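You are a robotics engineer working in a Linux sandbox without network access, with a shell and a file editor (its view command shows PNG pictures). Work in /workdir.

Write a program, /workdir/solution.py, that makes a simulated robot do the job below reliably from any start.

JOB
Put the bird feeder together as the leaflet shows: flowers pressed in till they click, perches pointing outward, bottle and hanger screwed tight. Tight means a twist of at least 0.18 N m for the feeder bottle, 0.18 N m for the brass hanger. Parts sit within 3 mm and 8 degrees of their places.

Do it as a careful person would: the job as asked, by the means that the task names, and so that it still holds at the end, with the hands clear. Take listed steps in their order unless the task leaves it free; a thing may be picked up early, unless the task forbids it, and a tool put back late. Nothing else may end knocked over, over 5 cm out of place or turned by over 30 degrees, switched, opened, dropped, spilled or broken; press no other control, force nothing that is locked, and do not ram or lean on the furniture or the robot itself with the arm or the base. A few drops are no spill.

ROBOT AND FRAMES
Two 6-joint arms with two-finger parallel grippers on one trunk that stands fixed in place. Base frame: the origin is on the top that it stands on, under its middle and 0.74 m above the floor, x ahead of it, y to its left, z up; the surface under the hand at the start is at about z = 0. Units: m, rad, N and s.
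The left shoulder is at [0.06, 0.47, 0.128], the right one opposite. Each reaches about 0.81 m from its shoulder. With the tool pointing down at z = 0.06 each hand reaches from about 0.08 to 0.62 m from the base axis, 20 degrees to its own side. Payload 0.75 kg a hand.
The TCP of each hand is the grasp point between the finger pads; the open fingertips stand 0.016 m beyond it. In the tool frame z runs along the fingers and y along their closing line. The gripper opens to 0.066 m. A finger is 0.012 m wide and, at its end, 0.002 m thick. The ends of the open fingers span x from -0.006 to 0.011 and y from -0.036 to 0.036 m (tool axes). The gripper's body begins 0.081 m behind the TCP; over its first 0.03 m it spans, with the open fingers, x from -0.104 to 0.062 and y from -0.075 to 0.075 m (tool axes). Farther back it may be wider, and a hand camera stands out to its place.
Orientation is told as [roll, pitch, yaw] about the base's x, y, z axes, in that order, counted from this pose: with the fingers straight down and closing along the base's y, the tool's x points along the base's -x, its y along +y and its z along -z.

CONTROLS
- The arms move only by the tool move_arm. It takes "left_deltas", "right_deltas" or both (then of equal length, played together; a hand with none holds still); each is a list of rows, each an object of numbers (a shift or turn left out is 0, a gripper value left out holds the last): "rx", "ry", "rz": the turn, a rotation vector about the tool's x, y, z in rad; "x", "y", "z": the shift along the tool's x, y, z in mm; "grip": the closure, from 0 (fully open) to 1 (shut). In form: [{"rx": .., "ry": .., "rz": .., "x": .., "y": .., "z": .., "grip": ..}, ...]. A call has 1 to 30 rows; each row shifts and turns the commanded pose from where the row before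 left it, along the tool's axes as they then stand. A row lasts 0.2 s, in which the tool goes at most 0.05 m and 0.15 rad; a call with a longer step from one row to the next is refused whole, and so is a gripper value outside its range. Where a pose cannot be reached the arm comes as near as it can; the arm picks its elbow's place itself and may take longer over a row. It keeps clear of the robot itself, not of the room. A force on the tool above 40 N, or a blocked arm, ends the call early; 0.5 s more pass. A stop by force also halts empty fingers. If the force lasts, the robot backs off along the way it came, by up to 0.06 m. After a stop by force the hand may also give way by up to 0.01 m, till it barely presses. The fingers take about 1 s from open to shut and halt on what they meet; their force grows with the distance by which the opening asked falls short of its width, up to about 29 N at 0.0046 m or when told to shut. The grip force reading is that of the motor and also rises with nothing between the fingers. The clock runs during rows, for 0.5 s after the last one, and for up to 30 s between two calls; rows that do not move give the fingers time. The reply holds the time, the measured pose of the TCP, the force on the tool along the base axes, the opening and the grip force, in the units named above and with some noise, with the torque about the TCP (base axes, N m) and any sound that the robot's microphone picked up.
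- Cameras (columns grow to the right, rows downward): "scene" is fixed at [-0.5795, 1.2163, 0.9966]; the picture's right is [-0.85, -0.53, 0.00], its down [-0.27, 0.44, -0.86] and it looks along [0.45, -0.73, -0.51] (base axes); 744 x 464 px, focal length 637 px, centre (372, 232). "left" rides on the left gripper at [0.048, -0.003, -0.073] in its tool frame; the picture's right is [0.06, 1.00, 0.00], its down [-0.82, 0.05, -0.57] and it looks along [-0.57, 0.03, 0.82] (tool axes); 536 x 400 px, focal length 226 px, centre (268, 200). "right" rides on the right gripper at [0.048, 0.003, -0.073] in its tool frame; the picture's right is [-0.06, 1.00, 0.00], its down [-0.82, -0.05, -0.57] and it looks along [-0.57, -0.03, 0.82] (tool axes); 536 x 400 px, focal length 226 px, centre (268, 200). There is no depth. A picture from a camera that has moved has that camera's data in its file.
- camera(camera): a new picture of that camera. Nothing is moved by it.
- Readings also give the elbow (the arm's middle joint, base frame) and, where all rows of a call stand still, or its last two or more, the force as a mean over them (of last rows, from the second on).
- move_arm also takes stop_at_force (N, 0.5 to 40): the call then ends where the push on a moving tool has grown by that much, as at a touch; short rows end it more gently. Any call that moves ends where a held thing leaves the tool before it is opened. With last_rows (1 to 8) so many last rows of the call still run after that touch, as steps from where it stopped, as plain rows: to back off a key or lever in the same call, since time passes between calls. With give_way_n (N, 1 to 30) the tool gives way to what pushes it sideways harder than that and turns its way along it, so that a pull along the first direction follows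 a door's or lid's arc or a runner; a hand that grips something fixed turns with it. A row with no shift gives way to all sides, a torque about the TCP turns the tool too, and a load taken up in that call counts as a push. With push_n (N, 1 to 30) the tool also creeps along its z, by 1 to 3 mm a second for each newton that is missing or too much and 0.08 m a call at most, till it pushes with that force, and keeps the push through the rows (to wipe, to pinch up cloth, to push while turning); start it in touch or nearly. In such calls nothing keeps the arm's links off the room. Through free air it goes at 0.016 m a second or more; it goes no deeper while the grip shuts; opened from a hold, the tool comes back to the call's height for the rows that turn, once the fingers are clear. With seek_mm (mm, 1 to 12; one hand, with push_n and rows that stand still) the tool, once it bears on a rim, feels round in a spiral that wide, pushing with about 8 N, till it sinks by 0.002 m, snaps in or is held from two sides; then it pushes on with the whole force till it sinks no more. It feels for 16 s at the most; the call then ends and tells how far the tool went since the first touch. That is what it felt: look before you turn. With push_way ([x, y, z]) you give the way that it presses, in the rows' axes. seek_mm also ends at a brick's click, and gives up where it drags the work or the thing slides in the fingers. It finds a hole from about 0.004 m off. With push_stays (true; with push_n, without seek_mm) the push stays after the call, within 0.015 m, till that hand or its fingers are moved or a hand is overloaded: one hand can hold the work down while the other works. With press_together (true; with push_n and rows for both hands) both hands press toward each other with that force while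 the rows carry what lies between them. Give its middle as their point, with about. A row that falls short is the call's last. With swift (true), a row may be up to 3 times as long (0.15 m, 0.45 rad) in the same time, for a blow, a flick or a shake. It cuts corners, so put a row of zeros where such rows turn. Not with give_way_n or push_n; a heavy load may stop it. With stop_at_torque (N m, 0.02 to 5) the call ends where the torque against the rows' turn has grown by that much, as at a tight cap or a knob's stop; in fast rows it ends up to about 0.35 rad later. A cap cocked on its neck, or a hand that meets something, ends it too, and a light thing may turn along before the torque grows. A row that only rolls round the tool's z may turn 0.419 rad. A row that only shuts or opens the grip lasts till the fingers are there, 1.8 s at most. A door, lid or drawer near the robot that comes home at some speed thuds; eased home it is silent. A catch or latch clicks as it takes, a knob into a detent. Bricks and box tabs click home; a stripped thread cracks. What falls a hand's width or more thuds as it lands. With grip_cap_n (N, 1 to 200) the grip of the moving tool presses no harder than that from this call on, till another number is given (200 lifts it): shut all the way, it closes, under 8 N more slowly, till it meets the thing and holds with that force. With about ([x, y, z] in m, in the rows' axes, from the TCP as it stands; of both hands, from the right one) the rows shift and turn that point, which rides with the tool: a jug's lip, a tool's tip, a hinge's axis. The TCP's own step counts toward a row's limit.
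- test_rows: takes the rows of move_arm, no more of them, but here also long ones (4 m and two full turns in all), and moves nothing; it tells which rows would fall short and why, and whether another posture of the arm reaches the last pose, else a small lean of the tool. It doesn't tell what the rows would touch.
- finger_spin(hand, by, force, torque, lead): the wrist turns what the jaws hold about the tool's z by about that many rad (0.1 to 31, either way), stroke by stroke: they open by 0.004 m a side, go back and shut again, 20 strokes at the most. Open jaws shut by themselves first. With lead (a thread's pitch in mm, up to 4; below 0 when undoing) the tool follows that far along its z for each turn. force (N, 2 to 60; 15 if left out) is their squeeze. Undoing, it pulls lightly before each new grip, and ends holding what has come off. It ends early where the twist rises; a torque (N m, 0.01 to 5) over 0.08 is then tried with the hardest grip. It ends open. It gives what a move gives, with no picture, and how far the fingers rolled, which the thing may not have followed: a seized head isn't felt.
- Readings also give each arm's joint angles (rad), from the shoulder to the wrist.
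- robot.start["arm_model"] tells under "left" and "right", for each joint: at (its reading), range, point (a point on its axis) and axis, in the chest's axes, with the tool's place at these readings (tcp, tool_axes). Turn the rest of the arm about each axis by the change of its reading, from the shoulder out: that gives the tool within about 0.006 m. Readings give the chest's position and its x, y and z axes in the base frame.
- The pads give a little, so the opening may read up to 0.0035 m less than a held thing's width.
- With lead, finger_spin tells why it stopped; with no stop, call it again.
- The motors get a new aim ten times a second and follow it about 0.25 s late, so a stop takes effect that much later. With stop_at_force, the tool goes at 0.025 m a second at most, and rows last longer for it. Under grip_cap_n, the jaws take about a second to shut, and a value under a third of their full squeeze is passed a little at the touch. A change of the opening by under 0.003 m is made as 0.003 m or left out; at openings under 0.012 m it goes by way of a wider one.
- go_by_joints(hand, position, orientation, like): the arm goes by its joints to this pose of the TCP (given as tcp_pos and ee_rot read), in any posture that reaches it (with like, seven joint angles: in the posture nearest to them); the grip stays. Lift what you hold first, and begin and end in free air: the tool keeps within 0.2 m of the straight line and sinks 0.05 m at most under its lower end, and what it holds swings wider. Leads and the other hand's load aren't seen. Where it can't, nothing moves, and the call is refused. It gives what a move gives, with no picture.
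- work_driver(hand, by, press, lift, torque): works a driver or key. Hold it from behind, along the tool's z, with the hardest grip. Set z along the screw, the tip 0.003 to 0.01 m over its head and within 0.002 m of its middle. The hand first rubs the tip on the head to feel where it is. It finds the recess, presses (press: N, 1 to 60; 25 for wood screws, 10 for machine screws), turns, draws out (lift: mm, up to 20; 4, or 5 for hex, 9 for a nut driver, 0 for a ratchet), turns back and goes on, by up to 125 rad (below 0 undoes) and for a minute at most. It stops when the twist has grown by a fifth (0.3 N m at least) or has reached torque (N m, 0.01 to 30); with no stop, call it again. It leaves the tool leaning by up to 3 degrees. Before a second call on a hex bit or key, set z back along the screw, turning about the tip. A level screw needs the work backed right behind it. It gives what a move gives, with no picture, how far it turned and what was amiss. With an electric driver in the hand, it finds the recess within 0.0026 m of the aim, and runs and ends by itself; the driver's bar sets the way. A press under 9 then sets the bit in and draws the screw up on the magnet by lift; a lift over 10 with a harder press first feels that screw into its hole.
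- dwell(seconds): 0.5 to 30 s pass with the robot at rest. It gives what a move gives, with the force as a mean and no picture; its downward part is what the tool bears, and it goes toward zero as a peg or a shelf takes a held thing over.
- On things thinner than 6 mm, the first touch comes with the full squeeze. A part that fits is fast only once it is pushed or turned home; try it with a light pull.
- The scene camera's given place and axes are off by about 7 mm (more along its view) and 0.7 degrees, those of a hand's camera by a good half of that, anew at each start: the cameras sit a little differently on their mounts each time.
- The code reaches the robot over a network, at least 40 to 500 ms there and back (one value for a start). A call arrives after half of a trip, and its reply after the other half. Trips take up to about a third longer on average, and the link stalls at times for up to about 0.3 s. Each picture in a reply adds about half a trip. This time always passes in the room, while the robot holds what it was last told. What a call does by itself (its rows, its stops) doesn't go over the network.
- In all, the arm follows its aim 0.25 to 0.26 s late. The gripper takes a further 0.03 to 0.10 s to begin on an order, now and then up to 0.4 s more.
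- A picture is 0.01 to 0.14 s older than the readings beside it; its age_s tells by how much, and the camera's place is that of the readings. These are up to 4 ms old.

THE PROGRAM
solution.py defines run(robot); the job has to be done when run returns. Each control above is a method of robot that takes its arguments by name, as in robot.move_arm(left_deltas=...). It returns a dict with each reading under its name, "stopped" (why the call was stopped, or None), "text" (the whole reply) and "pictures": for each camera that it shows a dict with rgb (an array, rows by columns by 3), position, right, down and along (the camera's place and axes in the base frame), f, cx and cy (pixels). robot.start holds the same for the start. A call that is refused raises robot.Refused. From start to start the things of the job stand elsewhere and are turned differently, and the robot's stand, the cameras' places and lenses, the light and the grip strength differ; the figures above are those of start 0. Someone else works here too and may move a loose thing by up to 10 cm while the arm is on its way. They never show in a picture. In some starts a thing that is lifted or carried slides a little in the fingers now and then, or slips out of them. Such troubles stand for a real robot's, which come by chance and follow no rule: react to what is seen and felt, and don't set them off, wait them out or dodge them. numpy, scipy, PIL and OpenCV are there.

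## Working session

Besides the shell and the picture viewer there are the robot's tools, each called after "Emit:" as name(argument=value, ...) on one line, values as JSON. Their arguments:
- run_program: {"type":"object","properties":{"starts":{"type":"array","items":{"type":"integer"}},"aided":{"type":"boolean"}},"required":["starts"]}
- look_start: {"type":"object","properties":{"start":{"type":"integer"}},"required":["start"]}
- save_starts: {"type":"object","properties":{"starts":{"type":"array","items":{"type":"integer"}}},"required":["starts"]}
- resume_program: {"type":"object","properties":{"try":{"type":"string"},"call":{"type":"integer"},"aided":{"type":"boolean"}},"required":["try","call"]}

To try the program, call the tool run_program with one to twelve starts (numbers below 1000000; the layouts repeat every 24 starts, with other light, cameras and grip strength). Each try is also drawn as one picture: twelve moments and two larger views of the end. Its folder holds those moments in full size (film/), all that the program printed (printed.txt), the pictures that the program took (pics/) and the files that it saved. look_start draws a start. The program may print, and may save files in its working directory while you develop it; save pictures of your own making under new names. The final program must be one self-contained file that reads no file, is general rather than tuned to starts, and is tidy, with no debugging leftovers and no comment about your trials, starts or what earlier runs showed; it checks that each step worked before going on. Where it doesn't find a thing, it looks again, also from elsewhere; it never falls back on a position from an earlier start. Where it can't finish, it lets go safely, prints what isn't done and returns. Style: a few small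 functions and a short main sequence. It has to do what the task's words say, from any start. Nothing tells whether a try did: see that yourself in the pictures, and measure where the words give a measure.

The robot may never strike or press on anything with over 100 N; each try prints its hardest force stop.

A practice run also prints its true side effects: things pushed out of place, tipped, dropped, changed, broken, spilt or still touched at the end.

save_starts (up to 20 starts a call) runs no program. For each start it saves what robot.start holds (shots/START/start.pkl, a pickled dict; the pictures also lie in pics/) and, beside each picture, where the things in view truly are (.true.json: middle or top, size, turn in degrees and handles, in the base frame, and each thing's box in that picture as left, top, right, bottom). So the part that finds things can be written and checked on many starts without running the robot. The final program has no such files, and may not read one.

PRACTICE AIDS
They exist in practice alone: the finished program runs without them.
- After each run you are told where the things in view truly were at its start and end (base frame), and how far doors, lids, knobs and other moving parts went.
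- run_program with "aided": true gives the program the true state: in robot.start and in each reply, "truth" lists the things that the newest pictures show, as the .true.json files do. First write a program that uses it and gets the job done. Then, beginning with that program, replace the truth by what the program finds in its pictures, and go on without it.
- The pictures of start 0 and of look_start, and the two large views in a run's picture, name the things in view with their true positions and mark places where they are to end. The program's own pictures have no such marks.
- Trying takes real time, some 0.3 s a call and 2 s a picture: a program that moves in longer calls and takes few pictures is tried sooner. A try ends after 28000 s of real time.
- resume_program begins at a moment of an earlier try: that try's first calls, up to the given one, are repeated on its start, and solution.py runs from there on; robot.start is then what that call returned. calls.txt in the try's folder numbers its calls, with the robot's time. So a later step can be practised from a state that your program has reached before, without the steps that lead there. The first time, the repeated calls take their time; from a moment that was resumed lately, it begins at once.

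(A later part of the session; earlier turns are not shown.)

```bash
cd /workdir; cat src/f_look.py src/c_vision.py
```

```text
# ---------------------------------------------------------------- moving about and looking

SWEEP_SHIFTS = (0, 0.04, -0.04, 0.02)


def riding_points(arm):
    """Points on the hand and on what it holds, in the tool's axes."""
    points = hand_points(round(arm.opening / MM))
    if arm.held:
        points = np.vstack([points, apply(arm.held.T, arm.held.part.kind.skin)])
    return points


def route(arm, relief, goal):
    """Joint path to a pose: up, across as low as is clear, and down."""
    start, points, routes = arm.tool, riding_points(arm), []
    for level in min(start[2, 3], goal[2, 3]) + np.arange(0, 0.4, 0.02):
        legs = []
        for T in (start, goal):
            rise = max(level - T[2, 3], 0)
            lifts = np.linspace(0, rise, int(rise / 0.025 + 1.99))
            q = arm.inverse(pose(np.outer(lifts, Z)) @ T)[0]
            legs.append(q.clip(LOWEST + arm.offset - 0.03, HIGHEST + arm.offset + 0.03))
        n = int(np.abs(legs[1][-1] - legs[0][-1]).max() / 0.03) + 2
        across = np.linspace(legs[0][-1], legs[1][-1], n)
        clearance = relief.arm_clearance(arm, across, points).min()
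        pace = 3 if arm.held else 4
        routes.append((min(clearance, 0.02), -level,
                       np.vstack([legs[0][1:], across[pace:-1:pace], legs[1][::-1]])))
        if clearance > 0.02:
            break
    return max(routes, key=lambda route: route[:2])[2]


def travel(world, arm, goal):
    """Take a hand to a pose in free air; an idle other hand in its way goes home first."""
    other = arm.other
    if not other.held and other.miss(other.home) > 0.05:
        go(world, other, other.home)
    go(world, arm, goal)


def go(world, arm, goal):
    relief = world.relief(10, arm.held and arm.held.part, post=False)
    for lift in (0.01, 0.03, 0.03):
        if not arm.aim_known or (arm.played > 250 and not arm.held):
            arm.jump(arm.inverse(raised(arm.tool, lift))[0])
        arm.trim *= 0.5
        path = route(arm, relief, goal)
        if arm.follow(path) and arm.miss(arm.forward(path[-1])) < 0.02:
            return
        arm.aim_known = False
    raise Setback(f"the {arm.name} arm is blocked on its way")


def viewpoints(world, arm, point, distance, headroom):
    """Free tool poses from which a point shows ahead of the fingers, with their joint angles."""
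    leans = pose(turn=[(0, 0, 0)] + [(lean * np.cos(a), lean * np.sin(a), 0)
                                     for lean in (15 * DEG, 30 * DEG, 45 * DEG) for a in around(8)])
    turns = (leans[:, None] @ turned(Z, around(16)) @ DOWN).reshape(-1, 4, 4)
    sight = np.array([-np.sin(16 * DEG), 0, np.cos(16 * DEG)])
    poses = pose(point) @ turns @ pose(-arm.mount[:3, 3] - distance * sight)
    q, room = arm.inverse(poses)
    slant = np.arccos(np.clip(-turns[:, 2, :3] @ sight, -1, 1))
    free = (room > 0.1) & (slant < 45 * DEG) & (np.abs(q[:, 3]) < 1.3)
    free[free] = world.relief(20).arm_clearance(arm, q[free], hand_points(66)) > headroom
    return poses[free], q[free], slant[free]


def look_at(world, point, distance, nth=0, slant=0):
    """A picture of a point, from the best place or from the nth of some other good ones."""
    choices = []
    for farther in (0, 0.05, 0.12):
        for arm in [arm for arm in world.arms if not arm.held]:
            for T, q, angle in zip(*viewpoints(world, arm, point, distance + farther, 0.03)):
                cost = 3 * abs(angle - slant) + 0.15 * np.abs(q - arm.q).sum() + 20 * farther
                choices.append((cost, arm, T))
    if not choices:
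        raise Setback("there is no place to look from")
    choices.sort(key=lambda choice: choice[0])
    _, arm, T = choices[(11 * nth + 7 * world.setbacks) % len(choices)]
    arm.grip(WIDEST)
    travel(world, arm, T)
    return arm.picture()


def sweep(world, shift=0.0):
    """Pictures of the whole table from above."""
    pictures = []
    for arm in world.arms:
        arm.grip(WIDEST)
        side = np.sign(arm.base[1, 3]) * (0.25 + shift)
        for x, pitch in ((0.06, 0), (0.19, 0), (0.32, 0), (0.4, 8), (0.42, 24)):
            travel(world, arm, pose((x + shift, side, 0.31), -pitch * DEG * Y) @ DOWN)
            pictures.append(arm.picture())
    return pictures


def calibrate(world, pictures):
    """Find joint offsets and camera mounts that make pictures agree on the dish; gives those."""
    def assume(x):
        for arm, values in zip(world.arms, x[:24].reshape(2, 12)):
            arm.offset, arm.mount = values[:6], arm.given_mount @ pose(values[6:9], values[9:])
        world.dish.T = pose(x[24:27], x[27] * Z)

    def errors(x, sightings):
        assume(x)
        rows = []
        for arm, reading, seen, weights in sightings:
            miss = inv(arm.forward(reading + arm.offset) @ arm.mount @ seen) @ world.dish.T
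            row = weights @ np.r_[miss[:3, 3], rotvec(miss)]
            rows.append(row / (1 + row @ row / 25) ** 0.25)
        return np.concatenate(rows + [x / usual])

    usual = np.r_[([0.012, 0.008, 0.008, 0.05, 0.015, 0.07] + [0.003] * 3 + [0.005] * 3) * 2,
                  10, 10, 0.0005, 100]
    blur = np.diag([0.15 * MM] * 3 + [0.0015] * 3) ** 2
    x = np.r_[np.zeros(24), world.dish.T[:3, 3], np.arctan2(*world.dish.T[1::-1, 0])]
    for reach in (24, 12, 8):
        sightings = []
        for picture in pictures:
            fit = Fit(picture, DISH, world.dish.T, ANYWHERE, reach, world.dish.T)
            if fit.quality > 0.45 and fit.support > 80:
                doubt = 0.3 * inv(fit.information + np.eye(6)) + blur
                sightings.append((picture.arm, picture.reading, picture.view @ fit.T,
                                  np.linalg.cholesky(inv(doubt)).T))
        x = least_squares(errors, x, args=(sightings,), x_scale=0.01, max_nfev=15).x
        assume(x)
        for picture in pictures:
            picture.place()
    fits = [Fit(picture, DISH, world.dish.T, ANYWHERE, 8, world.dish.T) for picture in pictures]
    return [fit.picture for fit in fits
            if fit.quality > 0.45 and norm((fit.T - world.dish.T)[:3, 3]) < 4 * MM]


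def dish_views(world, arm, n):
    """Pictures of the dish from postures that differ as much as they can."""
    poses, q, _ = map(np.concatenate, zip(*[
        viewpoints(world, arm, world.dish.place, distance, 0.08) for distance in (0.2, 0.25, 0.3)]))
    chosen = [np.argmin(norm(q - np.median(q, axis=0), axis=1))]
    while len(chosen) < n:
        chosen.append(norm((q[:, None] - q[chosen]) * (2, 1, 1, 1, 1.5, 0.5), axis=2).min(1).argmax())
    for i in sorted(chosen, key=lambda i: q[i, 5]):
        travel(world, arm, poses[i])
        yield arm.picture()


def survey(world):
    """Find the dish, calibrate both arms on it, and find all else."""
    world.dish = None
    pictures = sweep(world, SWEEP_SHIFTS[world.setbacks % len(SWEEP_SHIFTS)])
    fits = list(filter(None, [world.see_dish(picture) for picture in pictures]))
    if not fits:
        raise Setback("the dish is not to be seen")
    world.dish = Part(DISH, max(fits, key=lambda fit: fit.support).T)
    world.leaflet = find_leaflet(pictures)
    calibrate(world, pictures)
    views = [view for arm in world.arms for view in dish_views(world, arm, 7)]
    if len(set(views) - set(calibrate(world, pictures + views))) > 2:
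        raise Setback("the pictures do not agree on where the dish is")
    world.leaflet = find_leaflet(pictures + views)
    world.holders = list(find_holders(pictures + views))
    world.update(pictures + views)


def find_dish(world):
    """Look for the dish where it was last seen, then from farther off, then everywhere."""
    def pictures():
        for nth, distance in enumerate((0.22, 0.3, 0.3) if world.lacks(BOTTLE) else (0.34,) * 3):
            yield look_at(world, world.dish.place, distance, nth)
        yield from sweep(world)

    for picture in pictures():
        if fit := world.see_dish(picture):
            world.dish.T = fit.T
            return picture
    raise Setback("the dish is not to be seen")


def inspect(world, part):
    """Find a loose part anew from close by; None if it is no longer near its place."""
    slants = (40 * DEG, 0) if part.kind is PERCH else (0,)
    for nth, farther in enumerate((0, 0.12, 0)):
        place, distance = part.place, 0.13 + 1.5 * part.kind.radius + farther
        part = world.renew([look_at(world, place, distance, nth, slant) for slant in slants], part) or part
        if part in world.loose and not farther and norm(part.place - place) < 0.04:
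            break
    return part if part in world.loose else None


def find(world, kind):
    """The loose part of a kind to take next, just seen from close by.

    Parts next to the dish come first, then those that lie awkwardly, while most seats are free.
    """
    for shift in SWEEP_SHIFTS:
        for _ in range(kind.count + 1):
            parts = [part for part in world.loose if part.kind is kind]
            if parts:
                part = min(parts, key=lambda part: (
                    norm(part.place - world.dish.place) > SITE_RADIUS,
                    min(effort(world, part, part.T[None]).min(), 9) - 2 * (tilt(part.T) > 1)))
                if part := inspect(world, part):
                    return part
        find_dish(world)
        world.update(sweep(world, shift))
    raise Trouble(f"no {kind.name} is to be found")


# ---------------------------------------------------------------- pictures

# Each colour is judged from log(red / green), log(blue / green) and brightness,
# after the picture is balanced so that the table top has a fixed colour.
TABLE = np.array([130, 162, 126], np.float32)
COLOURS = {
    "table": lambda r, b, v: ramp(abs(r + 0.21), 0.14, 0.08) * ramp(abs(b + 0.24), 0.14, 0.08),
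    "red": lambda r, b, v: ramp(r, 0.2, 0.5) * ramp(b, -0.5, -0.3),
    "yellow": lambda r, b, v: (ramp(b + np.maximum(r, 0), -0.42, -0.7) * ramp(r, 0.7, 0.5)
                               * ramp(r, -0.3, -0.15)),
    "maroon": lambda r, b, v: ramp(r, 0.25, 0.5) * ramp(b, -0.9, -0.4),
    "brass": lambda r, b, v: with_glints(ramp(b, -0.4, -0.7) * ramp(r, -0.2, 0),
                                         ramp(r, -0.17, -0.08) * ramp(v, 0.7, 0.9)),
    "black": lambda r, b, v: (ramp(v, 0.75, 0.5) * ramp(r - 0.35 * v, -0.36, -0.24)
                              * ramp(r, 0.45, 0.25) * ramp(b, -0.4, -0.2)),
    "white": lambda r, b, v: ramp(v, 0.3, 0.5) * ramp(r + b, -0.35, -0.15) * ramp(r, 0.3, 0.15),
    "green": lambda r, b, v: ramp(r, -0.28, -0.45),
    "wood": lambda r, b, v: (ramp(r, -0.08, 0.1) * ramp(r, 0.6, 0.45) * ramp(b, -0.95, -0.7)
                             * ramp(b, -0.1, -0.2)),
    "dark": lambda r, b, v: ramp(v, 0.75, 0.25),
    "brightness": lambda r, b, v: v,
    "bottle": lambda r, b, v: np.maximum(ramp(b, -0.2, -0.09) * ramp(v, 0.45, 0.65),
                                         ramp(r, -0.15, -0.03) * ramp(b, -0.4, -0.25)),
}


def with_glints(metal, pale):
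    """A metal's colour, with the narrow pale streaks that lie next to it."""
    streaks = cv2.morphologyEx(pale * (1 - metal), cv2.MORPH_TOPHAT, np.ones((13, 13)))
    return metal + streaks * cv2.dilate(metal, np.ones((11, 11)))


def camera_pose(data):
    axes = Rotation.from_matrix(np.c_[data["right"], data["down"], data["along"]])
    return pose(data["position"], axes.as_rotvec())


def sample(image, pixels):
    pixels = pixels.astype(np.float32)
    return cv2.remap(image, pixels[..., 0], pixels[..., 1], cv2.INTER_LINEAR,
                     borderMode=cv2.BORDER_REPLICATE)


class Tones:
    def __init__(self, rgb, balance):
        self.rgb, self.balance = rgb, balance


@functools.lru_cache(16)
def colour_map(tones, name):
    r, g, b = cv2.split(cv2.GaussianBlur(np.float32(tones.rgb), (0, 0), 0.7) * tones.balance + 6)
    return COLOURS[name](np.log(r / g), np.log(b / g), np.maximum(np.maximum(r, g), b) / 168)


class Picture:
    """A hand camera's picture, with a mask of what must not be looked at."""

    def __init__(self, arm, data):
        self.arm, self.f = arm, data["f"]
        self.middle = np.array([data["cx"], data["cy"]]) - 0.5
        self.reading = arm.joints_read(camera_pose(data) @ inv(arm.given_mount))
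        self.opening = arm.opening
        self.rgb = np.ascontiguousarray(data["rgb"], np.uint8)
        self.size = self.rgb.shape[:2]
        some = self.rgb[::4, ::4].reshape(-1, 3)
        r, g, b = some.T
        top = some[(g > 1.08 * r) & (g > 1.03 * b) & (r > 0.6 * g) & (g > 60)]
        if len(top) > 300:
            arm.balance = np.float32(TABLE / np.median(top, axis=0))
        self.colour = functools.partial(colour_map, Tones(self.rgb, arm.balance))
        self.place()

    def place(self):
        """Work out the camera's pose with the arm's present calibration."""
        self.tool = self.arm.forward(self.reading + self.arm.offset)
        self.eye = self.tool @ self.arm.mount
        self.view = inv(self.eye)
        self.hidden = np.ones(self.size, np.uint8)
        self.hidden[2:-2, 2:-2] = 0
        fingers = finger(1, self.opening) + finger(-1, self.opening)
        self.hidden = self.without([(fingers, self.tool)]).hidden

    def project(self, points, T=np.eye(4)):
        p = apply(self.view @ T, points)
        return p[..., :2] / np.maximum(p[..., 2:], 0.001) * self.f + self.middle, p[..., 2]

    def on_level(self, pixel, height):
        ray = self.eye[:3, :3] @ np.r_[(pixel - self.middle) / self.f, 1]
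        return self.eye[:3, 3] + ray * (height - self.eye[2, 3]) / min(ray[2], -0.01)

    def silhouette(self, pieces, T):
        mask = np.zeros(self.size, np.uint8)
        for piece in pieces:
            pixels, depth = self.project(piece, T)
            if depth.min() > 0.005:
                hull = cv2.convexHull((16 * pixels).astype(np.int32))
                cv2.fillConvexPoly(mask, hull, 1, shift=4)
        return mask

    def without(self, bodies):
        """The same picture with some (pieces, pose) bodies masked out."""
        other = copy.copy(self)
        for pieces, T in bodies:
            other.hidden = other.hidden | cv2.dilate(self.silhouette(pieces, T), np.ones((5, 5)))
        return other

    def rim(self, corners, T):
        """Points along a convex figure's outline, and their outward normals in the picture."""
        pixels, depth = self.project(corners, T)
        if depth.min() < 0.01:
            return np.zeros((0, 3)), np.zeros((0, 2))
        i = cv2.convexHull(pixels.astype(np.float32), returnPoints=False).ravel()
        j = np.roll(i, -1)
        sides = pixels[j] - pixels[i]
        lengths = norm(sides, axis=1) + 1e-9
        ends = np.cumsum(lengths)
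        n = int(np.clip(ends[-1] / 2.5, 4, 400))
        along = (np.arange(n) + 0.5) * ends[-1] / n
        k = np.searchsorted(ends, along)
        i, j, t = i[k], j[k], 1 - (ends[k] - along) / lengths[k]
        t = t * depth[i] / (t * depth[i] + (1 - t) * depth[j])
        return (corners[i] + t[:, None] * (corners[j] - corners[i]),
                sides[k, ::-1] * (1, -1) / lengths[k, None])

    def shows(self, pixels):
        return sample(self.hidden, pixels[:, None])[:, 0] == 0

    def expected_edges(self, kind, T):
        """The outline and the marks of a part, as (colour, points, normals)."""
        points, normals = map(np.vstack, zip(*[self.rim(piece, T) for piece in kind.pieces]))
        if len(points):
            beside = self.project(points, T)[0] + 2 * normals
            free = sample(self.silhouette(kind.pieces, T), beside[:, None])[:, 0] == 0
            yield kind.colour, points[free], normals[free]
        eye = apply(inv(T), self.eye[:3, 3])
        for colour, corners in kind.marks:
            sight = eye - corners.mean(0)
            if sight[2] > 0.35 * norm(sight):
                yield (colour, *self.rim(corners, T))

    def find_edges(self, colour, pixels, normals, reach):
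        """Where a colour ends along each normal, and how clearly."""
        steps = np.arange(-reach - 2, reach + 2.1)
        c = sample(self.colour(colour), pixels[:, None] + steps[:, None] * normals[:, None])
        fall = (c[:, :-4] + c[:, 1:-3] - c[:, 3:-1] - c[:, 4:]) / 2
        best = np.argmax(fall * (1 - 0.4 * (steps[2:-2] / reach) ** 2), axis=1)
        edges = pixels + steps[best + 2, None] * normals
        for _ in range(2):
            across = np.arange(-2.25, 2.3, 0.5)[:, None] * normals[:, None]
            c = sample(self.rgb, edges[:, None] + across).astype(float)
            inner, outer = c[:, :2].mean(1, keepdims=True), c[:, -2:].mean(1, keepdims=True)
            share = ((c - outer) * (inner - outer)).sum(2) / (((inner - outer) ** 2).sum(2) + 1)
            edges = edges + (np.clip(share, 0, 1).sum(1, keepdims=True) / 2 - 2.5) * normals
        clear = ramp(fall[np.arange(len(best)), best], 0.15, 0.5)
        return edges, clear * self.shows(edges + 2 * normals)

    def match(self, kind, T, reach):
        """Points on a part's edges, their normals, where they show and how clearly."""
        found = [(np.zeros((0, 3)), np.zeros((0, 2)), np.zeros((0, 2)), np.zeros(0))]
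        for colour, points, normals in self.expected_edges(kind, T):
            pixels = self.project(points, T)[0]
            seen = self.shows(pixels + 2 * normals) if len(points) else np.zeros(0, bool)
            if seen.any():
                found.append((apply(T, points[seen]), normals[seen],
                              *self.find_edges(colour, pixels[seen], normals[seen], reach)))
        return found


class Fit:
    """A part's pose fitted to the edges in a picture.

    The pose may leave its first guess by about `spread` (shifts, then turns) in `frame`.
    `riders` are (kind, pose on the part) of other parts on top of it, lowest first; they hide
    some of its edges, and those that sit on it without play add their own.
    """

    def __init__(self, picture, kind, guess, spread, reach=8, frame=None, riders=()):
        frame = pose(apply(guess, kind.centre)) if frame is None else frame
        local, spread, change = inv(frame) @ guess, np.array(spread), np.zeros(6)
        self.picture, self.T = picture, guess
        layers = []
        for rider, seat in riders[::-1]:
            layers += [(picture, rider, seat)] if rider.firm else []
            picture = picture.without([(rider.pieces, guess @ seat)])
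        layers.append((picture, kind, np.eye(4)))
        for reach in [r for r in (24, 18, 12, 8, 5, 3, 3, 3) if r <= reach]:
            found = [edges for layer, each, seat in layers
                     for edges in layer.match(each, self.T @ seat, reach)]
            points, normals, edges, clear = map(np.concatenate, zip(*found))
            points = apply(inv(self.T), points)
            for _ in range(3):
                pixels, depth = picture.project(points, self.T)
                error = ((edges - pixels) * normals).sum(1)
                slope = np.c_[picture.f * normals, -((pixels - picture.middle) * normals).sum(1)]
                slope = slope / depth[:, None] @ (picture.view @ frame)[:3, :3]
                lever = apply(inv(frame) @ self.T, points) - change[:3]
                J = np.c_[slope, np.cross(lever, slope)]
                tolerance = np.maximum(max(reach / 2.5, 1.2), 0.5 * MM * picture.f / depth)
                weight = clear / (1 + (error / tolerance) ** 2) ** 2
                self.information = J.T @ (J * weight[:, None])
                stiff = reach / spread ** 2
                change += np.linalg.solve(self.information + np.diag(stiff),
                                          J.T @ (weight * error) - stiff * change)
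                self.T = frame @ pose(change[:3], change[3:]) @ local
        self.support = weight.sum()
        self.quality = self.support / (len(weight) + 5)
```

```bash
cd /workdir; cat dev/wrap.py dev/pr.py mk.sh dev/show.py dev/tr.py; ls runs | tail -30
```

```text
# ================= development wrapper =================
import pickle as _pk, time as _time, traceback as _tb
np.set_printoptions(precision=2, suppress=True, linewidth=250)
_OUT = open('out.txt', 'w'); _LOG = []
def say(*a): print('#%d' % (len(_LOG) + _BASE[0]), *a, file=_OUT, flush=True)
class _Rec:
    def __init__(s, r): s._r = r; s.start = r.start; s.Refused = r.Refused; s.t = r.start['t']
    def __getattr__(s, n):
        f = getattr(s._r, n)
        def g(**k):
            try: d = f(**k)
            except s.Refused as e:
                _LOG.append((n, k, 'refused: %s' % e)); say('REFUSED', n, e); raise
            _LOG.append((n, k, d)); s.t = d.get('t', s.t)
            for l in d.get('text', '').split('\n'):
                if n != 'camera' and not l.startswith(('t:', 'left_', 'right_', 'chest', 'left joints', 'right joints', 'stops so far', 'stopped')): say('   TEXT', n, l)
            if d.get('stopped'): say('STOP', n, d['stopped'])
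            return d
        return g
def _dump(robot):
    def pack(d):
        if not isinstance(d, dict) or not d.get('pictures'): return d
        return {**d, 'pictures': {k: {**p, 'rgb': cv2.imencode('.png', np.ascontiguousarray(p['rgb']))[1]} for k, p in d['pictures'].items()}}
    _pk.dump((pack(robot.start), [(n, k, pack(d)) for n, k, d in _LOG]), open('rec.pkl', 'wb')); _pk.dump((_BASE[0], _FITS), open('fits.pkl', 'wb'))
class _Pick(_pk.Pickler):
    def persistent_id(s, o):
        if isinstance(o, _Rec): return ('robot',)
        if isinstance(o, Kind): return ('g', o.name.upper())
        if isinstance(o, type) and globals().get(o.__name__) is o: return ('g', o.__name__)
def checkpoint(name, *state):
    _Pick(open('ck_%s.pkl' % name, 'wb')).dump((len(_LOG) + _BASE[0], state)); say('CHECKPOINT', name, len(_LOG) + _BASE[0])
_BASE = [0]
def restore(robot, path):
    u = _pk.Unpickler(open('/workdir/runs/' + path, 'rb')); u.persistent_load = lambda p: robot if p[0] == 'robot' else globals()[p[1]]
    _BASE[0], state = u.load(); return state
_FITS = []
_pi, _fi = Picture.__init__, Fit.__init__
def _pinit(s, *a): _pi(s, *a); s.number = len(_LOG) + _BASE[0]
def _finit(s, picture, kind, *a, **k):
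    _fi(s, picture, kind, *a, **k)
    if s.quality > .3: _FITS.append((picture.number, kind.name, np.float32(picture.view @ s.T), s.quality, s.support))
Picture.__init__, Fit.__init__ = _pinit, _finit
_run = globals().get('run')
def run(robot):
    r = _Rec(robot); t0 = _time.process_time()
    try: globals().get('probe', _run)(r)
    except Exception: say(_tb.format_exc()); print(_tb.format_exc()[-600:])
    finally:
        _dump(robot); print('calls', len(_LOG), 'pics', sum(c[0] == 'camera' for c in _LOG), 't', r.t, 'cpu', round(_time.process_time() - t0), 'MB', __import__('resource').getrusage(0).ru_maxrss // 1000)
def side_view(w, arm, point, dist=0.10, lean=58):
    from scipy.spatial import cKDTree
    o = w.arms[arm is w.arms[0]]; e, wr, t = (o.base @ T for T in chain(o.q))
    tree = cKDTree(np.vstack([apply(t, hand_points(66)), np.linspace(e[:3,3], wr[:3,3], 20)])); d = point - arm.base[:3, 3]; c = []; rel = w.relief(10)
    for off in np.arange(-1.2, 1.21, .15):
        for dd in (dist, dist + .03, dist + .06):
            T = pose(point, (np.arctan2(d[1], d[0]) + off) * Z) @ turned(Y, -lean * DEG) @ DOWN @ pose(-dd * Z); far = T @ pose(-.1 * Z)
            gap = min(tree.query(apply(U, hand_points(66)))[0].min() for U in (T, far))
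            if min(arm.inverse(T)[1], arm.inverse(far)[1]) > .05 and gap > .03 and rel.arm_clearance(arm, arm.inverse(T)[0], hand_points(66)) > .01: c.append((dd - min(gap, .06) * .5, T, far))
    _, T, far = min(c, key=lambda x: x[0]); arm.grip(WIDEST); go(w, arm, far); arm.glide(T); return arm.picture()
def st(arm, tag):
    say(tag, arm.tool[:3, 3] * 1000, 'q5', round(arm.reading[5], 3), 'F', arm.reply[arm.name + '_ft_force'], 'twist', round(arm.twist, 3), 'open', arm.opening, arm.reply[arm.name + '_grasp_force'], 'brace', arm.reply[arm.other.name + '_ft_force'])
RESUME = open('/workdir/dev/resume.txt').read().strip()
def probe(robot):
    if robot.start['t'] < 1: return _run(robot)
    world, = restore(robot, RESUME)
    for arm in world.arms: arm.robot = robot
    try:
        assemble(world)
        print("The feeder is put together.")
    except (Trouble, robot.Refused) as trouble:
        say('TROUBLE', trouble)
    withdraw(world)
#!/bin/bash
# mk.sh [probe...]: solution.py = sources + development wrapper
cd /workdir; cat src/*.py dev/wrap.py "$@" > solution.py; python -m py_compile solution.py
# show.py run calls... [r=radius] [c=x,y] [s=scale] [n=cols] [f=0]
from lib import *; from sol import *
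a=[int(x) for x in sys.argv[2:] if '=' not in x]; o=dict(x.split('=') for x in sys.argv[2:] if '=' in x)
r=int(o.get('r',0)); c=eval(o.get('c','(268,185)')); s=float(o.get('s',1 if not r else 250/r)); ims=[]
run=os.path.basename(glob.glob(f'/workdir/runs/{sys.argv[1]}*')[0])
st,L=pickle.load(open(f'/workdir/runs/{run}/rec.pkl','rb')); fp=f'/workdir/runs/{run}/fits.pkl'; base,F=pickle.load(open(fp,'rb')) if os.path.exists(fp) else (0,[])
cams=[i+1+base for i,x in enumerate(L) if x[0]=='camera']; a=[max(k for k in cams if k<=n) for n in a]
for n in a:
    _,k,d=L[n-1-base]; D=unpack(d)['pictures'][k['camera']]; im=D['rgb']
    p=Picture.__new__(Picture); p.f=D['f']; p.middle=np.array([D['cx'],D['cy']])-.5; p.view=p.eye=np.eye(4); p.size=im.shape[:2]
    im=crop(im,c,r,s,.75) if r else cv2.resize(im,None,fx=s,fy=s); off=np.array(c)-r if r else 0; done=[]
    for _,name,T,q,su in sorted([f for f in F if f[0]==n and o.get('f')!='0'],key=lambda f:-f[3]*f[4]):
        kind=getattr(S,name.upper()); ce=apply(T,kind.centre)
        if any(k2 is kind and norm(ce-c2)<kind.radius for k2,c2 in done): continue
        done.append((kind,ce))
        for col,P,N in p.expected_edges(kind,T.astype(float)):
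            for u in (p.project(P,T)[0]-off)*s:
                if abs(u).max()<1e4: cv2.circle(im,(int(round(u[0])),int(round(u[1]))),1 if s>1.5 else 0,(0,255,255),-1)
    ims.append(im)
grid(ims,min(int(o.get('n',3)),len(ims)),'/workdir/v.png',a)
# tr.py run from to [names]
from lib import *
run=os.path.basename(glob.glob(f'/workdir/runs/{sys.argv[1]}*')[0]); a,b=int(sys.argv[2]),int(sys.argv[3]); names=sys.argv[4:]
st,L=pickle.load(open(f'/workdir/runs/{run}/rec.pkl','rb')); base=pickle.load(open(f'/workdir/runs/{run}/fits.pkl','rb'))[0]
for n in range(a,b+1):
    name,k,d=L[n-1-base]
    if isinstance(d,str): print(n,d); continue
    if name=='camera':
        print(n,'camera',k['camera'],[(t['name'].split()[-1],np.round(np.array(t['centre'])*1000,1).tolist(),{x:t[x] for x in t if x not in('name','centre','size','box','handles','top')}) for t in d.get('truth',[]) if any(x in t['name'] for x in names)]); continue
    h='left' if 'left_deltas' in k or k.get('hand')=='left' else 'right'; o='left' if h=='right' else 'right'
    print(n,name[:4],h,len(k.get(h+'_deltas',[])),{x:v for x,v in k.items() if x in('push_n','grip_cap_n','stop_at_torque','seek_mm')},np.array(d[h+'_tcp_pos'])*1000,'q5',d[h+'_joint angles'][6],'F',d[h+'_ft_force'],'T',d[h+'_torque'],'op',d[h+'_opening'],'|',np.array(d[o+'_tcp_pos'])*1000,d[o+'_ft_force'],d[o+'_torque'][2])
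027_start100
027_start101
027_start102
027_start103
027_start104
027_start105
027_start106
027_start107
027_start96
027_start97
027_start98
027_start99
028_start104
028_start42
028_start46
028_start68
028_start97
028_start98
029_start108
029_start109
029_start110
029_start111
029_start112
029_start113
029_start114
029_start115
029_start116
029_start117
029_start118
029_start119
```

```bash
cd /workdir; sed -n '/CHECKPOINT hanger0/,$p' runs/029_start109/out.txt | head -60; echo ------; sed -n '/CHECKPOINT hanger0/,$p' runs/029_start108/out.txt | head -70
```

```text
#672 CHECKPOINT hanger0 672
#675 plan hanger [ 405.83 -458.2     8.61] 108 right tilts 43 37 None [ 405.46 -460.54    6.14]
#681 pick hanger right miss [ 0.98 -0.35  0.96] q 0.74 open 0.0251 23.5
#681 close 0 0
#684 held hanger [-0.14  0.18 -0.72] [-0.    0.01 -0.34] q 0.54 91 91 open 0.0251
#686 put [ 2.93  2.66 -0.44] [2.7, 1.9, 4.3]
#692 plan hanger [ 409.92 -456.36   22.45] 1 right tilts 1 0 0 [257.54 -37.76 184.05]
#700 pick hanger right miss [ 2.16 -0.89 -0.17] q 0.53 open 0.0251 22.8
#700 close 0 0
#703 held hanger [ 0.2   0.48 -1.11] [-0.04  0.03  2.59] q 0.46 59 45 open 0.0251
#703 dish [-0.21  0.28  0.27] [ 0.11 -0.07 -0.1 ] 0.81 319
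#707 lined [-0.55  0.17 -0.44]
#712 lower [-1.35  0.05  8.36] [8.6, 20.4, 9.5] 0
#713 borne [259.24 -35.92 207.11] q5 -2.85 F [1.1, 0.7, 13.4] twist 0.021 open 0.0251 22.6 brace [0.4, 0.0, 0.0]
#715 first turn [258.45 -36.57 199.37] q5 2.798 F [-6.9, -18.0, -3.6] twist 0.069 open 0.0232 22.9 brace [0.8, 0.3, -0.5]
#716 held hanger [-0.1  -2.83 -3.27] [-0.26  0.02  1.07] q 0.19 25 25 open 0.0232
#716 over [ 0.84 -0.67  0.64] [ 0.16 -0.93 36.4 ]
#716 SETBACK the hanger has turned in the fingers
#719 STOP move_arm stopped in row 8 (right hand): the force on the tool passed its limit at 60 N (the readings are from after the stop); the commanded pose is now the measured one
#719 SETBACK the hanger slipped out of the fingers
#747    TEXT move_arm heard: thud
#752 SETBACK the dish is not to be seen
#780 SETBACK the dish is not to be seen
#810 SETBACK the dish is not to be seen
#841 SETBACK the dish is not to be seen
#871 SETBACK the dish is not to be seen
#925 SETBACK the dish is not to be seen
#954 SETBACK the dish is not to be seen
#983 SETBACK the dish is not to be seen
#983 TROUBLE there were too many setbacks
------
#636 CHECKPOINT hanger0 636
#641 plan hanger [ 238.7  -431.03    8.23] 109 right tilts 44 37 None [105.46 105.54   6.14]
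#651 pick hanger right miss [-1.08 -0.88 -1.2 ] q 0.72 open 0.0249 33.0
#651 close 0 0
#655 held hanger [ 0.44 -0.48 -1.9 ] [-0.02 -0.23 -0.35] q 0.55 78 82 open 0.0249
#657 put [-0.37 -1.12  0.27] [2.0, 6.9, 0.6]
#663 plan hanger [105.51 101.92  22.17] 0 left tilts 0 0 4 [267.62  17.62 184.08]
#671 pick hanger left miss [-0.37 -0.46 -0.04] q 0.51 open 0.0249 32.9
#671 close 0 0
#674 held hanger [-0.02 -0.47 -1.65] [ 0.01 -0.05  2.78] q 0.3 38 50 open 0.0249
#674 dish [0.36 0.33 0.2 ] [ 0.01  0.01 -0.09] 0.77 281
#675 lined [ 0.22 -0.27 -0.67]
#680 lower [-0.83 -0.43  8.72] [13.0, -26.4, 12.0] 0
#681 borne [267.03  16.96 207.08] q5 -2.812 F [-0.6, 3.5, 11.6] twist 0.0 open 0.0249 32.6 brace [0.0, 1.4, -2.1]
#683 first turn [268.43  16.68 202.5 ] q5 2.794 F [2.3, -5.9, 14.8] twist 0.051 open 0.0232 32.5 brace [0.8, 1.3, -0.8]
#684 held hanger [-0.06  0.36  1.62] [ 0.02 -0.01 -0.31] q 0.12 16 20 open 0.0232
#684 over [-0.66 -1.22  3.62] [-0.26  0.15 38.8 ]
#684 SETBACK the hanger has turned in the fingers
#688 held hanger [-0.22  0.4   1.91] [ 0.01 -0.01 -0.35] q 0.14 18 21 open 0.0232
#690 put [-1.22 -3.52  4.2 ] [-0.4, -1.0, 9.0]
#699 plan hanger [107.37 101.44  22.37] 4 left tilts 4 0 5 [267.66  17.32 183.27]
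#708 pick hanger left miss [ 0.39 -0.32 -0.72] q 0.53 open 0.0249 33.2
#708 close 0 0
#711 held hanger [ 0.3  -0.14 -2.18] [ 0.44 -0.03  4.58] q 0.53 65 56 open 0.0249
#711 dish [0.05 0.09 1.02] [-0.08 -0.01  0.27] 0.77 291
#718 lined [-0.06 -0.64  0.57]
#723 lower [ 0.41 -0.66  8.47] [12.4, -25.5, 12.9] 0
#724 borne [267.63  17.56 206.69] q5 -2.854 F [2.8, -3.0, 13.5] twist -0.01 open 0.0249 33.1 brace [-0.5, 0.3, 0.3]
#726 first turn [268.22  17.68 201.81] q5 2.792 F [3.1, -8.9, 15.3] twist 0.069 open 0.0249 32.9 brace [-0.2, 0.2, 1.0]
#727 held hanger [ 0.02 -0.04 -0.41] [-0.05 -0.09 -0.3 ] q 0.49 59 54 open 0.0249
#727 over [1.28 0.14 3.03] [-0.08 -0.12 37.  ]
#731 in place hanger [ 0.34 -0.36 -0.12] [-0.36 -0.83 -0.58] 0.53 56 colour 0.87 dish 0.63
#733 dish [-0.15 -0.04 -0.15] [-0.01  0.02 -0.03] 0.63 296
#736 regrip miss [ 0.47 -0.02  1.36]
#738 regripped [268.43  16.87 204.2 ] q5 -2.797 F [0.8, -2.6, 0.4] twist 0.01 open 0.0246 33.4 brace [0.3, 0.9, -0.4]
#740 stroke [267.13  17.17 203.71] q5 -1.752 F [-10.1, 20.2, 2.2] twist 0.029 open 0.0246 32.7 brace [0.0, 0.4, -0.3]
#741 stroke [266.73  17.47 203.12] q5 -0.695 F [-0.8, 1.5, 13.1] twist 0.059 open 0.0238 33.4 brace [-0.6, 0.9, 0.0]
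#742 stroke [268.62  18.18 202.82] q5 0.372 F [-1.4, 4.6, 13.5] twist 0.01 open 0.0238 33.0 brace [0.1, 0.2, 0.2]
#743 stroke [270.11  18.88 202.12] q5 1.427 F [4.3, -6.5, 18.4] twist 0.04 open 0.0238 33.2 brace [0.4, -0.1, 1.2]
#744 stroke [270.52  17.28 201.9 ] q5 2.486 F [3.7, -5.0, 15.1] twist 0.049 open 0.0238 33.3 brace [-0.5, -0.7, 0.0]
#747 dish [-0.28  0.25  0.28] [-0.05 -0.03 -0.73] 0.52 248
#749 regrip miss [0.07 0.86 0.59]
#751 regripped [268.93  16.48 203.19] q5 -2.799 F [0.9, -2.3, -0.1] twist -0.04 open 0.0249 32.9 brace [0.4, 0.3, -0.6]
#753 stroke [267.63  17.27 202.6 ] q5 -1.752 F [-10.4, 20.4, 2.1] twist 0.046 open 0.0249 32.8 brace [-0.5, -0.1, -0.4]
#754 stroke [268.12  17.47 202.3 ] q5 -0.696 F [-7.0, 12.0, 8.8] twist 0.05 open 0.0249 33.1 brace [-0.2, -0.4, 0.1]
#755 stroke [268.82  18.77 202.02] q5 0.367 F [-7.2, 16.4, 6.2] twist 0.02 open 0.0249 32.6 brace [-0.5, -0.5, 0.2]
#756 stroke [269.91  18.38 201.32] q5 1.429 F [-10.1, 23.0, 1.3] twist 0.021 open 0.0249 32.9 brace [-0.1, -0.3, 0.1]
#757 stroke [269.92  17.28 201.1 ] q5 2.485 F [4.8, -9.2, 20.1] twist 0.039 open 0.0249 33.3 brace [-0.2, 0.1, 0.0]
#760 dish [-0.17  0.05  0.13] [-0.03 -0.06 -0.26] 0.52 246
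#761 regrip miss [-0.68  0.72 -0.85]
#763 regripped [268.53  16.48 202.7 ] q5 -2.791 F [-2.8, 6.7, 0.6] twist -0.011 open 0.0241 33.3 brace [-0.7, 0.1, 0.0]
#765 stroke [267.63  16.58 202.21] q5 -1.743 F [-0.8, -1.4, 15.4] twist 0.107 open 0.0241 33.3 brace [0.5, 0.1, 0.9]
#766 stroke [267.82  17.58 202.12] q5 -0.691 F [-4.6, 9.2, 11.1] twist 0.029 open 0.0241 33.1 brace [1.1, 0.0, 0.1]
#767 stroke [269.01  18.58 201.43] q5 0.372 F [7.8, -15.1, 25.3] twist 0.061 open 0.0244 33.2 brace [0.1, 0.0, -0.1]
#768 stroke [270.11  18.08 201.11] q5 1.431 F [-9.0, 20.8, 2.0] twist 0.061 open 0.0244 33.1 brace [-0.7, 0.7, 0.2]
#769 stroke [270.02  16.89 201.01] q5 2.488 F [-1.6, 5.3, 9.4] twist 0.07 open 0.0244 33.4 brace [0.1, 0.1, -0.3]
#772 dish [-3.61 -5.42  0.02] [-0.19  0.09  1.44] 0.49 237
#776 regrip miss [-0.14 -1.37 -2.72]
#778 regripped [271.29  22.76 204.51] q5 -2.798 F [-9.8, 19.6, -8.2] twist 0.019 open 0.0241 33.1 brace [0.3, -0.4, 0.7]
#780 stroke [269.69  22.86 204.03] q5 -1.757 F [-5.3, 11.2, 7.6] twist 0.048 open 0.0241 33.0 brace [1.1, 0.2, 0.4]
#781 stroke [270.09  23.76 203.94] q5 -0.691 F [1.4, -3.1, 17.9] twist 0.041 open 0.0241 32.2 brace [-0.8, -0.9, -0.9]
#782 stroke [271.48  24.36 203.94] q5 0.37 F [2.0, -3.4, 18.8] twist 0.011 open 0.0241 33.2 brace [-0.8, 0.6, 0.7]
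#783 stroke [272.88  24.47 202.33] q5 1.409 F [4.1, -4.2, 16.0] twist 0.381 open 0.0244 32.7 brace [0.5, 0.0, 0.4]
#790 in place perch [ 0.38 -0.1   0.74] [-0.    0.45 -0.13] 0.52 34 colour 0.74 dish 0.77
#790 in place perch [ 0.17 -0.23  0.08] [ 0.3   0.26 -0.24] 0.58 32 colour 0.53 dish 0.77
#790 in place perch [-0.11 -0.51 -0.23] [0.03 0.55 1.41] 0.66 49 colour 0.66 dish 0.77
#790 in place perch [-0.03 -0.17 -0.57] [0.2  0.26 1.03] 0.61 36 colour 0.61 dish 0.77
```

```bash
cd /workdir; for r in runs/029_* runs/027_*; do echo $r; sed -n '/CHECKPOINT hanger0/,$p' $r/out.txt | grep "borne\|first turn\| over \|lower" | cut -c1-170 | head -8; done
```

```text
runs/029_start108
#680 lower [-0.83 -0.43  8.72] [13.0, -26.4, 12.0] 0
#681 borne [267.03  16.96 207.08] q5 -2.812 F [-0.6, 3.5, 11.6] twist 0.0 open 0.0249 32.6 brace [0.0, 1.4, -2.1]
#683 first turn [268.43  16.68 202.5 ] q5 2.794 F [2.3, -5.9, 14.8] twist 0.051 open 0.0232 32.5 brace [0.8, 1.3, -0.8]
#684 over [-0.66 -1.22  3.62] [-0.26  0.15 38.8 ]
#723 lower [ 0.41 -0.66  8.47] [12.4, -25.5, 12.9] 0
#724 borne [267.63  17.56 206.69] q5 -2.854 F [2.8, -3.0, 13.5] twist -0.01 open 0.0249 33.1 brace [-0.5, 0.3, 0.3]
#726 first turn [268.22  17.68 201.81] q5 2.792 F [3.1, -8.9, 15.3] twist 0.069 open 0.0249 32.9 brace [-0.2, 0.2, 1.0]
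#727 over [1.28 0.14 3.03] [-0.08 -0.12 37.  ]
runs/029_start109
#712 lower [-1.35  0.05  8.36] [8.6, 20.4, 9.5] 0
#713 borne [259.24 -35.92 207.11] q5 -2.85 F [1.1, 0.7, 13.4] twist 0.021 open 0.0251 22.6 brace [0.4, 0.0, 0.0]
#715 first turn [258.45 -36.57 199.37] q5 2.798 F [-6.9, -18.0, -3.6] twist 0.069 open 0.0232 22.9 brace [0.8, 0.3, -0.5]
#716 over [ 0.84 -0.67  0.64] [ 0.16 -0.93 36.4 ]
runs/029_start110
#609 lower [-0.14 -0.57  7.73] [8.5, -19.5, 10.2] 0
#610 borne [224.76  45.18 203.7 ] q5 -2.829 F [0.4, -0.1, 9.7] twist 0.007 open 0.0248 32.9 brace [1.5, -0.4, 0.1]
#612 first turn [224.56  45.38 202.4 ] q5 2.803 F [-8.1, 17.4, -2.3] twist 0.077 open 0.0248 33.3 brace [0.3, -1.2, -0.2]
#613 over [-1.61 -0.94  2.75] [ 0.26 -0.18 35.7 ]
runs/029_start111
#595 lower [-0.57  0.34  8.07] [7.5, 23.2, 10.9] 0
#596 borne [233.34 -12.85 206.8 ] q5 -2.837 F [-3.1, -6.3, 4.8] twist -0.023 open 0.0248 32.8 brace [-0.4, -0.4, -0.7]
#598 first turn [233.55 -12.54 205.2 ] q5 2.789 F [1.3, 2.9, 11.7] twist 0.08 open 0.0248 32.6 brace [-0.1, -1.5, 1.2]
#599 over [-0.62 -0.61  4.34] [-0.07  0.48 37.63]
runs/029_start112
#638 lower [-0.56 -0.03  8.84] [9.7, 22.1, 10.4] 0
#639 borne [244.   -20.74 204.99] q5 -2.769 F [0.7, 6.1, 13.0] twist -0.059 open 0.0251 27.0 brace [0.5, 0.6, -0.3]
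#641 first turn [244.38 -20.64 202.94] q5 2.79 F [-2.1, -4.7, 5.1] twist 0.042 open 0.0248 26.8 brace [0.4, -0.8, -0.2]
#642 over [ 0.79 -1.08  3.39] [ 0.14 -0.45 41.19]
runs/029_start113
runs/029_start114
runs/029_start115
#663 lower [ 0.3  -0.94  4.01] [12.2, 19.9, 9.2] 0
#664 borne [317.43 -62.86 204.82] q5 -2.876 F [-7.5, -12.3, 3.3] twist 0.06 open 0.0248 26.0 brace [0.8, -0.7, -0.1]
#666 first turn [318.26 -63.55 202.67] q5 2.793 F [-7.0, -12.5, 2.1] twist 0.045 open 0.0248 26.0 brace [-0.2, -0.3, 0.3]
#667 over [-0.56  0.02  3.72] [ 0.32  0.11 37.39]
runs/029_start116
#680 lower [ 1.8  -0.11  3.35] [6.9, 16.2, 15.1] 0
#681 borne [229.07 -48.83 202.9 ] q5 -2.782 F [1.6, 2.5, 15.6] twist -0.002 open 0.0248 32.9 brace [1.1, -0.9, 0.3]
#683 first turn [229.17 -48.93 200.74] q5 2.787 F [0.7, 2.1, 12.6] twist 0.097 open 0.0248 33.5 brace [0.2, -0.7, 0.2]
#684 over [ 0.52 -0.74  2.42] [-0.6  -0.48 40.31]
runs/029_start117
#998 lower [0.91 0.83 4.95] [8.8, 24.2, 10.5] 0
#999 borne [219.36 -21.55 204.54] q5 -2.684 F [-2.0, -4.7, 11.0] twist -0.036 open 0.0248 33.2 brace [0.1, 0.6, 0.0]
#1001 first turn [220.55 -21.84 203.39] q5 2.793 F [-2.8, -9.8, 6.8] twist 0.017 open 0.0248 32.7 brace [0.7, 0.1, 1.6]
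#1002 over [-0.27  0.79  4.27] [ 0.29 -0.4  45.87]
runs/029_start118
#575 lower [0.75 0.42 8.92] [11.2, -20.7, 10.2] 0
#576 borne [290.91  46.88 207.29] q5 -2.74 F [-8.5, 14.7, 2.7] twist -0.004 open 0.0248 33.1 brace [1.9, -0.4, 1.0]
#578 first turn [291.31  47.2  200.98] q5 2.793 F [3.9, -8.3, 17.2] twist 0.076 open 0.0248 33.2 brace [1.4, 0.7, 0.6]
#579 over [-1.19 -0.92  3.14] [ 0.06  0.53 40.82]
runs/029_start119
#678 lower [-0.04  0.14  8.13] [10.9, -20.1, 9.1] 0
#679 borne [294.09  56.53 202.37] q5 -2.837 F [2.2, -3.9, 11.5] twist -0.025 open 0.0248 33.7 brace [0.5, -0.3, -0.4]
#681 first turn [293.61  56.03 200.26] q5 2.799 F [-2.4, 0.9, 8.6] twist 0.068 open 0.0248 33.2 brace [0.3, 0.2, 0.2]
#682 over [-1.21 -0.91  2.98] [ 0.3   0.49 39.03]
runs/027_start100
#656 lower [ 0.95 -0.32  7.57] [7.3, 21.5, 9.3] 0
#657 borne [221.57 -15.7  202.88] q5 -2.755 F [-2.6, -5.7, 6.4] twist -0.002 open 0.0249 33.5 brace [0.4, 0.1, -0.9]
#659 first turn [221.77 -15.8  200.96] q5 2.791 F [-4.3, -9.1, 2.1] twist 0.06 open 0.0249 32.5 brace [-0.8, 0.6, -0.1]
#660 over [ 0.63 -0.32  3.19] [ 0.42 -0.76 43.22]
runs/027_start101
#666 lower [0.49 0.   8.43] [7.9, -16.4, 11.7] 0
#667 borne [233.97  60.07 204.37] q5 -2.871 F [-3.7, 7.9, 5.3] twist -0.035 open 0.0251 30.9 brace [2.1, -1.0, 1.8]
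#669 first turn [234.06  60.06 202.48] q5 2.796 F [2.0, -5.9, 14.3] twist 0.057 open 0.0251 30.8 brace [0.8, -0.8, 1.8]
#670 over [-0.97 -0.39  3.72] [ 0.08  0.98 34.3 ]
runs/027_start102
#633 lower [-0.14  0.57  6.42] [7.2, 25.7, 11.3] 0
#634 borne [224.57 -16.77 204.52] q5 -2.649 F [-0.1, 5.6, 13.5] twist -0.019 open 0.025 32.7 brace [0.6, -0.6, -0.1]
#636 first turn [226.3  -17.18 201.84] q5 2.796 F [0.3, 2.1, 10.3] twist 0.102 open 0.0248 33.3 brace [0.3, 0.9, 0.1]
#637 over [ 0.72 -0.35  2.61] [-0.14 -0.21 53.83]
runs/027_start103
runs/027_start104
#638 lower [0.11 0.5  7.56] [7.6, 22.6, 10.9] 0
#639 borne [221.92 -18.95 201.91] q5 -2.772 F [6.0, 18.0, 21.9] twist -0.062 open 0.0248 25.0 brace [-0.1, 0.3, -0.1]
#641 first turn [223.53 -21.25 200.5 ] q5 2.788 F [-3.1, -11.1, 3.8] twist 0.067 open 0.0248 24.9 brace [0.5, 0.0, 0.3]
#642 over [1.33 1.1  5.6 ] [-2.45  5.47 43.71]
runs/027_start105
#621 lower [1.36 1.29 8.02] [7.4, -10.3, 9.5] 0
#622 borne [304.63  88.47 206.9 ] q5 -2.79 F [-1.2, 0.6, 12.4] twist 0.002 open 0.025 33.3 brace [1.1, 0.4, 0.1]
#624 first turn [301.07  89.13 200.77] q5 2.796 F [-2.2, -1.1, 10.3] twist 0.049 open 0.025 33.3 brace [0.0, 0.3, 0.4]
#625 over [-0.83 -1.89  2.67] [ 0.16 -0.04 40.95]
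runs/027_start106
#611 lower [ 0.92 -0.05  8.74] [8.3, 23.2, 9.2] 0
#612 borne [214.25 -10.49 206.82] q5 -2.851 F [2.4, 4.3, 14.0] twist -0.054 open 0.0248 32.7 brace [-0.6, -0.1, -0.3]
#614 first turn [215.35 -10.8  201.6 ] q5 2.801 F [-3.2, -11.4, 0.0] twist 0.086 open 0.0248 33.3 brace [0.5, 0.3, 0.0]
#615 over [-0.54  0.4   3.28] [ 0.14 -0.78 36.81]
runs/027_start107
#595 lower [-0.01  0.35  7.26] [7.1, -14.6, 12.3] 0
#596 borne [202.98  58.38 205.22] q5 -2.747 F [-3.4, 7.6, 7.1] twist -0.025 open 0.025 23.6 brace [1.4, -0.8, 0.4]
#598 first turn [200.71  56.73 203.55] q5 2.795 F [0.6, -3.9, 14.5] twist 0.1 open 0.025 23.3 brace [1.7, 1.4, 0.2]
#599 over [-0.58 -0.39  3.2 ] [ 0.05  0.6  44.19]
runs/027_start96
#678 lower [ 0.35 -0.26  3.8 ] [8.9, 25.4, 11.0] 0
#679 borne [225.01  -4.05 202.27] q5 -2.777 F [2.2, 6.2, 17.0] twist -0.027 open 0.0248 33.3 brace [1.2, 0.0, 1.1]
#681 first turn [226.6   -4.86 200.72] q5 2.792 F [5.5, 15.7, 21.6] twist 0.073 open 0.0248 33.0 brace [-0.1, -0.5, -0.7]
#682 over [ 0.28 -0.22  3.52] [ 0.86 -0.28 41.42]
runs/027_start97
#687 lower [-0.72  0.27  6.97] [10.4, 23.3, 10.7] 0
#688 borne [246.58 -27.82 203.52] q5 -2.752 F [-6.6, -15.0, -0.4] twist 0.019 open 0.0248 32.7 brace [1.4, -0.2, -1.6]
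#690 first turn [248.42 -28.51 202.07] q5 2.793 F [7.1, 14.1, 22.0] twist 0.068 open 0.0248 33.7 brace [0.2, -0.1, 0.3]
#691 over [0.1  0.49 3.03] [ 0.72 -0.63 40.68]
runs/027_start98
#769 lower [-0.42 -0.5   7.03] [7.6, 22.1, 9.9] 0
#770 borne [225.07 -12.1  202.49] q5 -2.829 F [-3.6, -12.8, 1.8] twist 0.058 open 0.0248 27.0 brace [0.1, -0.2, -0.2]
#772 first turn [228.25 -12.9  200.37] q5 2.79 F [6.5, 12.0, 18.8] twist 0.066 open 0.0248 27.2 brace [0.6, 0.1, 0.7]
#773 over [-0.43 -0.63  3.44] [ 0.31 -1.21 34.27]
runs/027_start99
#641 lower [-1.05 -1.19  3.84] [5.1, 17.5, 15.7] 0
#642 borne [230.32 -59.34 203.95] q5 -2.75 F [-0.9, -4.0, 8.9] twist -0.019 open 0.0248 33.2 brace [0.4, 1.7, -0.5]
#644 first turn [230.42 -59.8  202.01] q5 2.788 F [4.4, 6.2, 17.2] twist 0.026 open 0.0248 32.8 brace [0.5, 0.6, -0.3]
#645 over [ 0.09 -0.47  2.69] [ 0.28  0.16 42.5 ]
```

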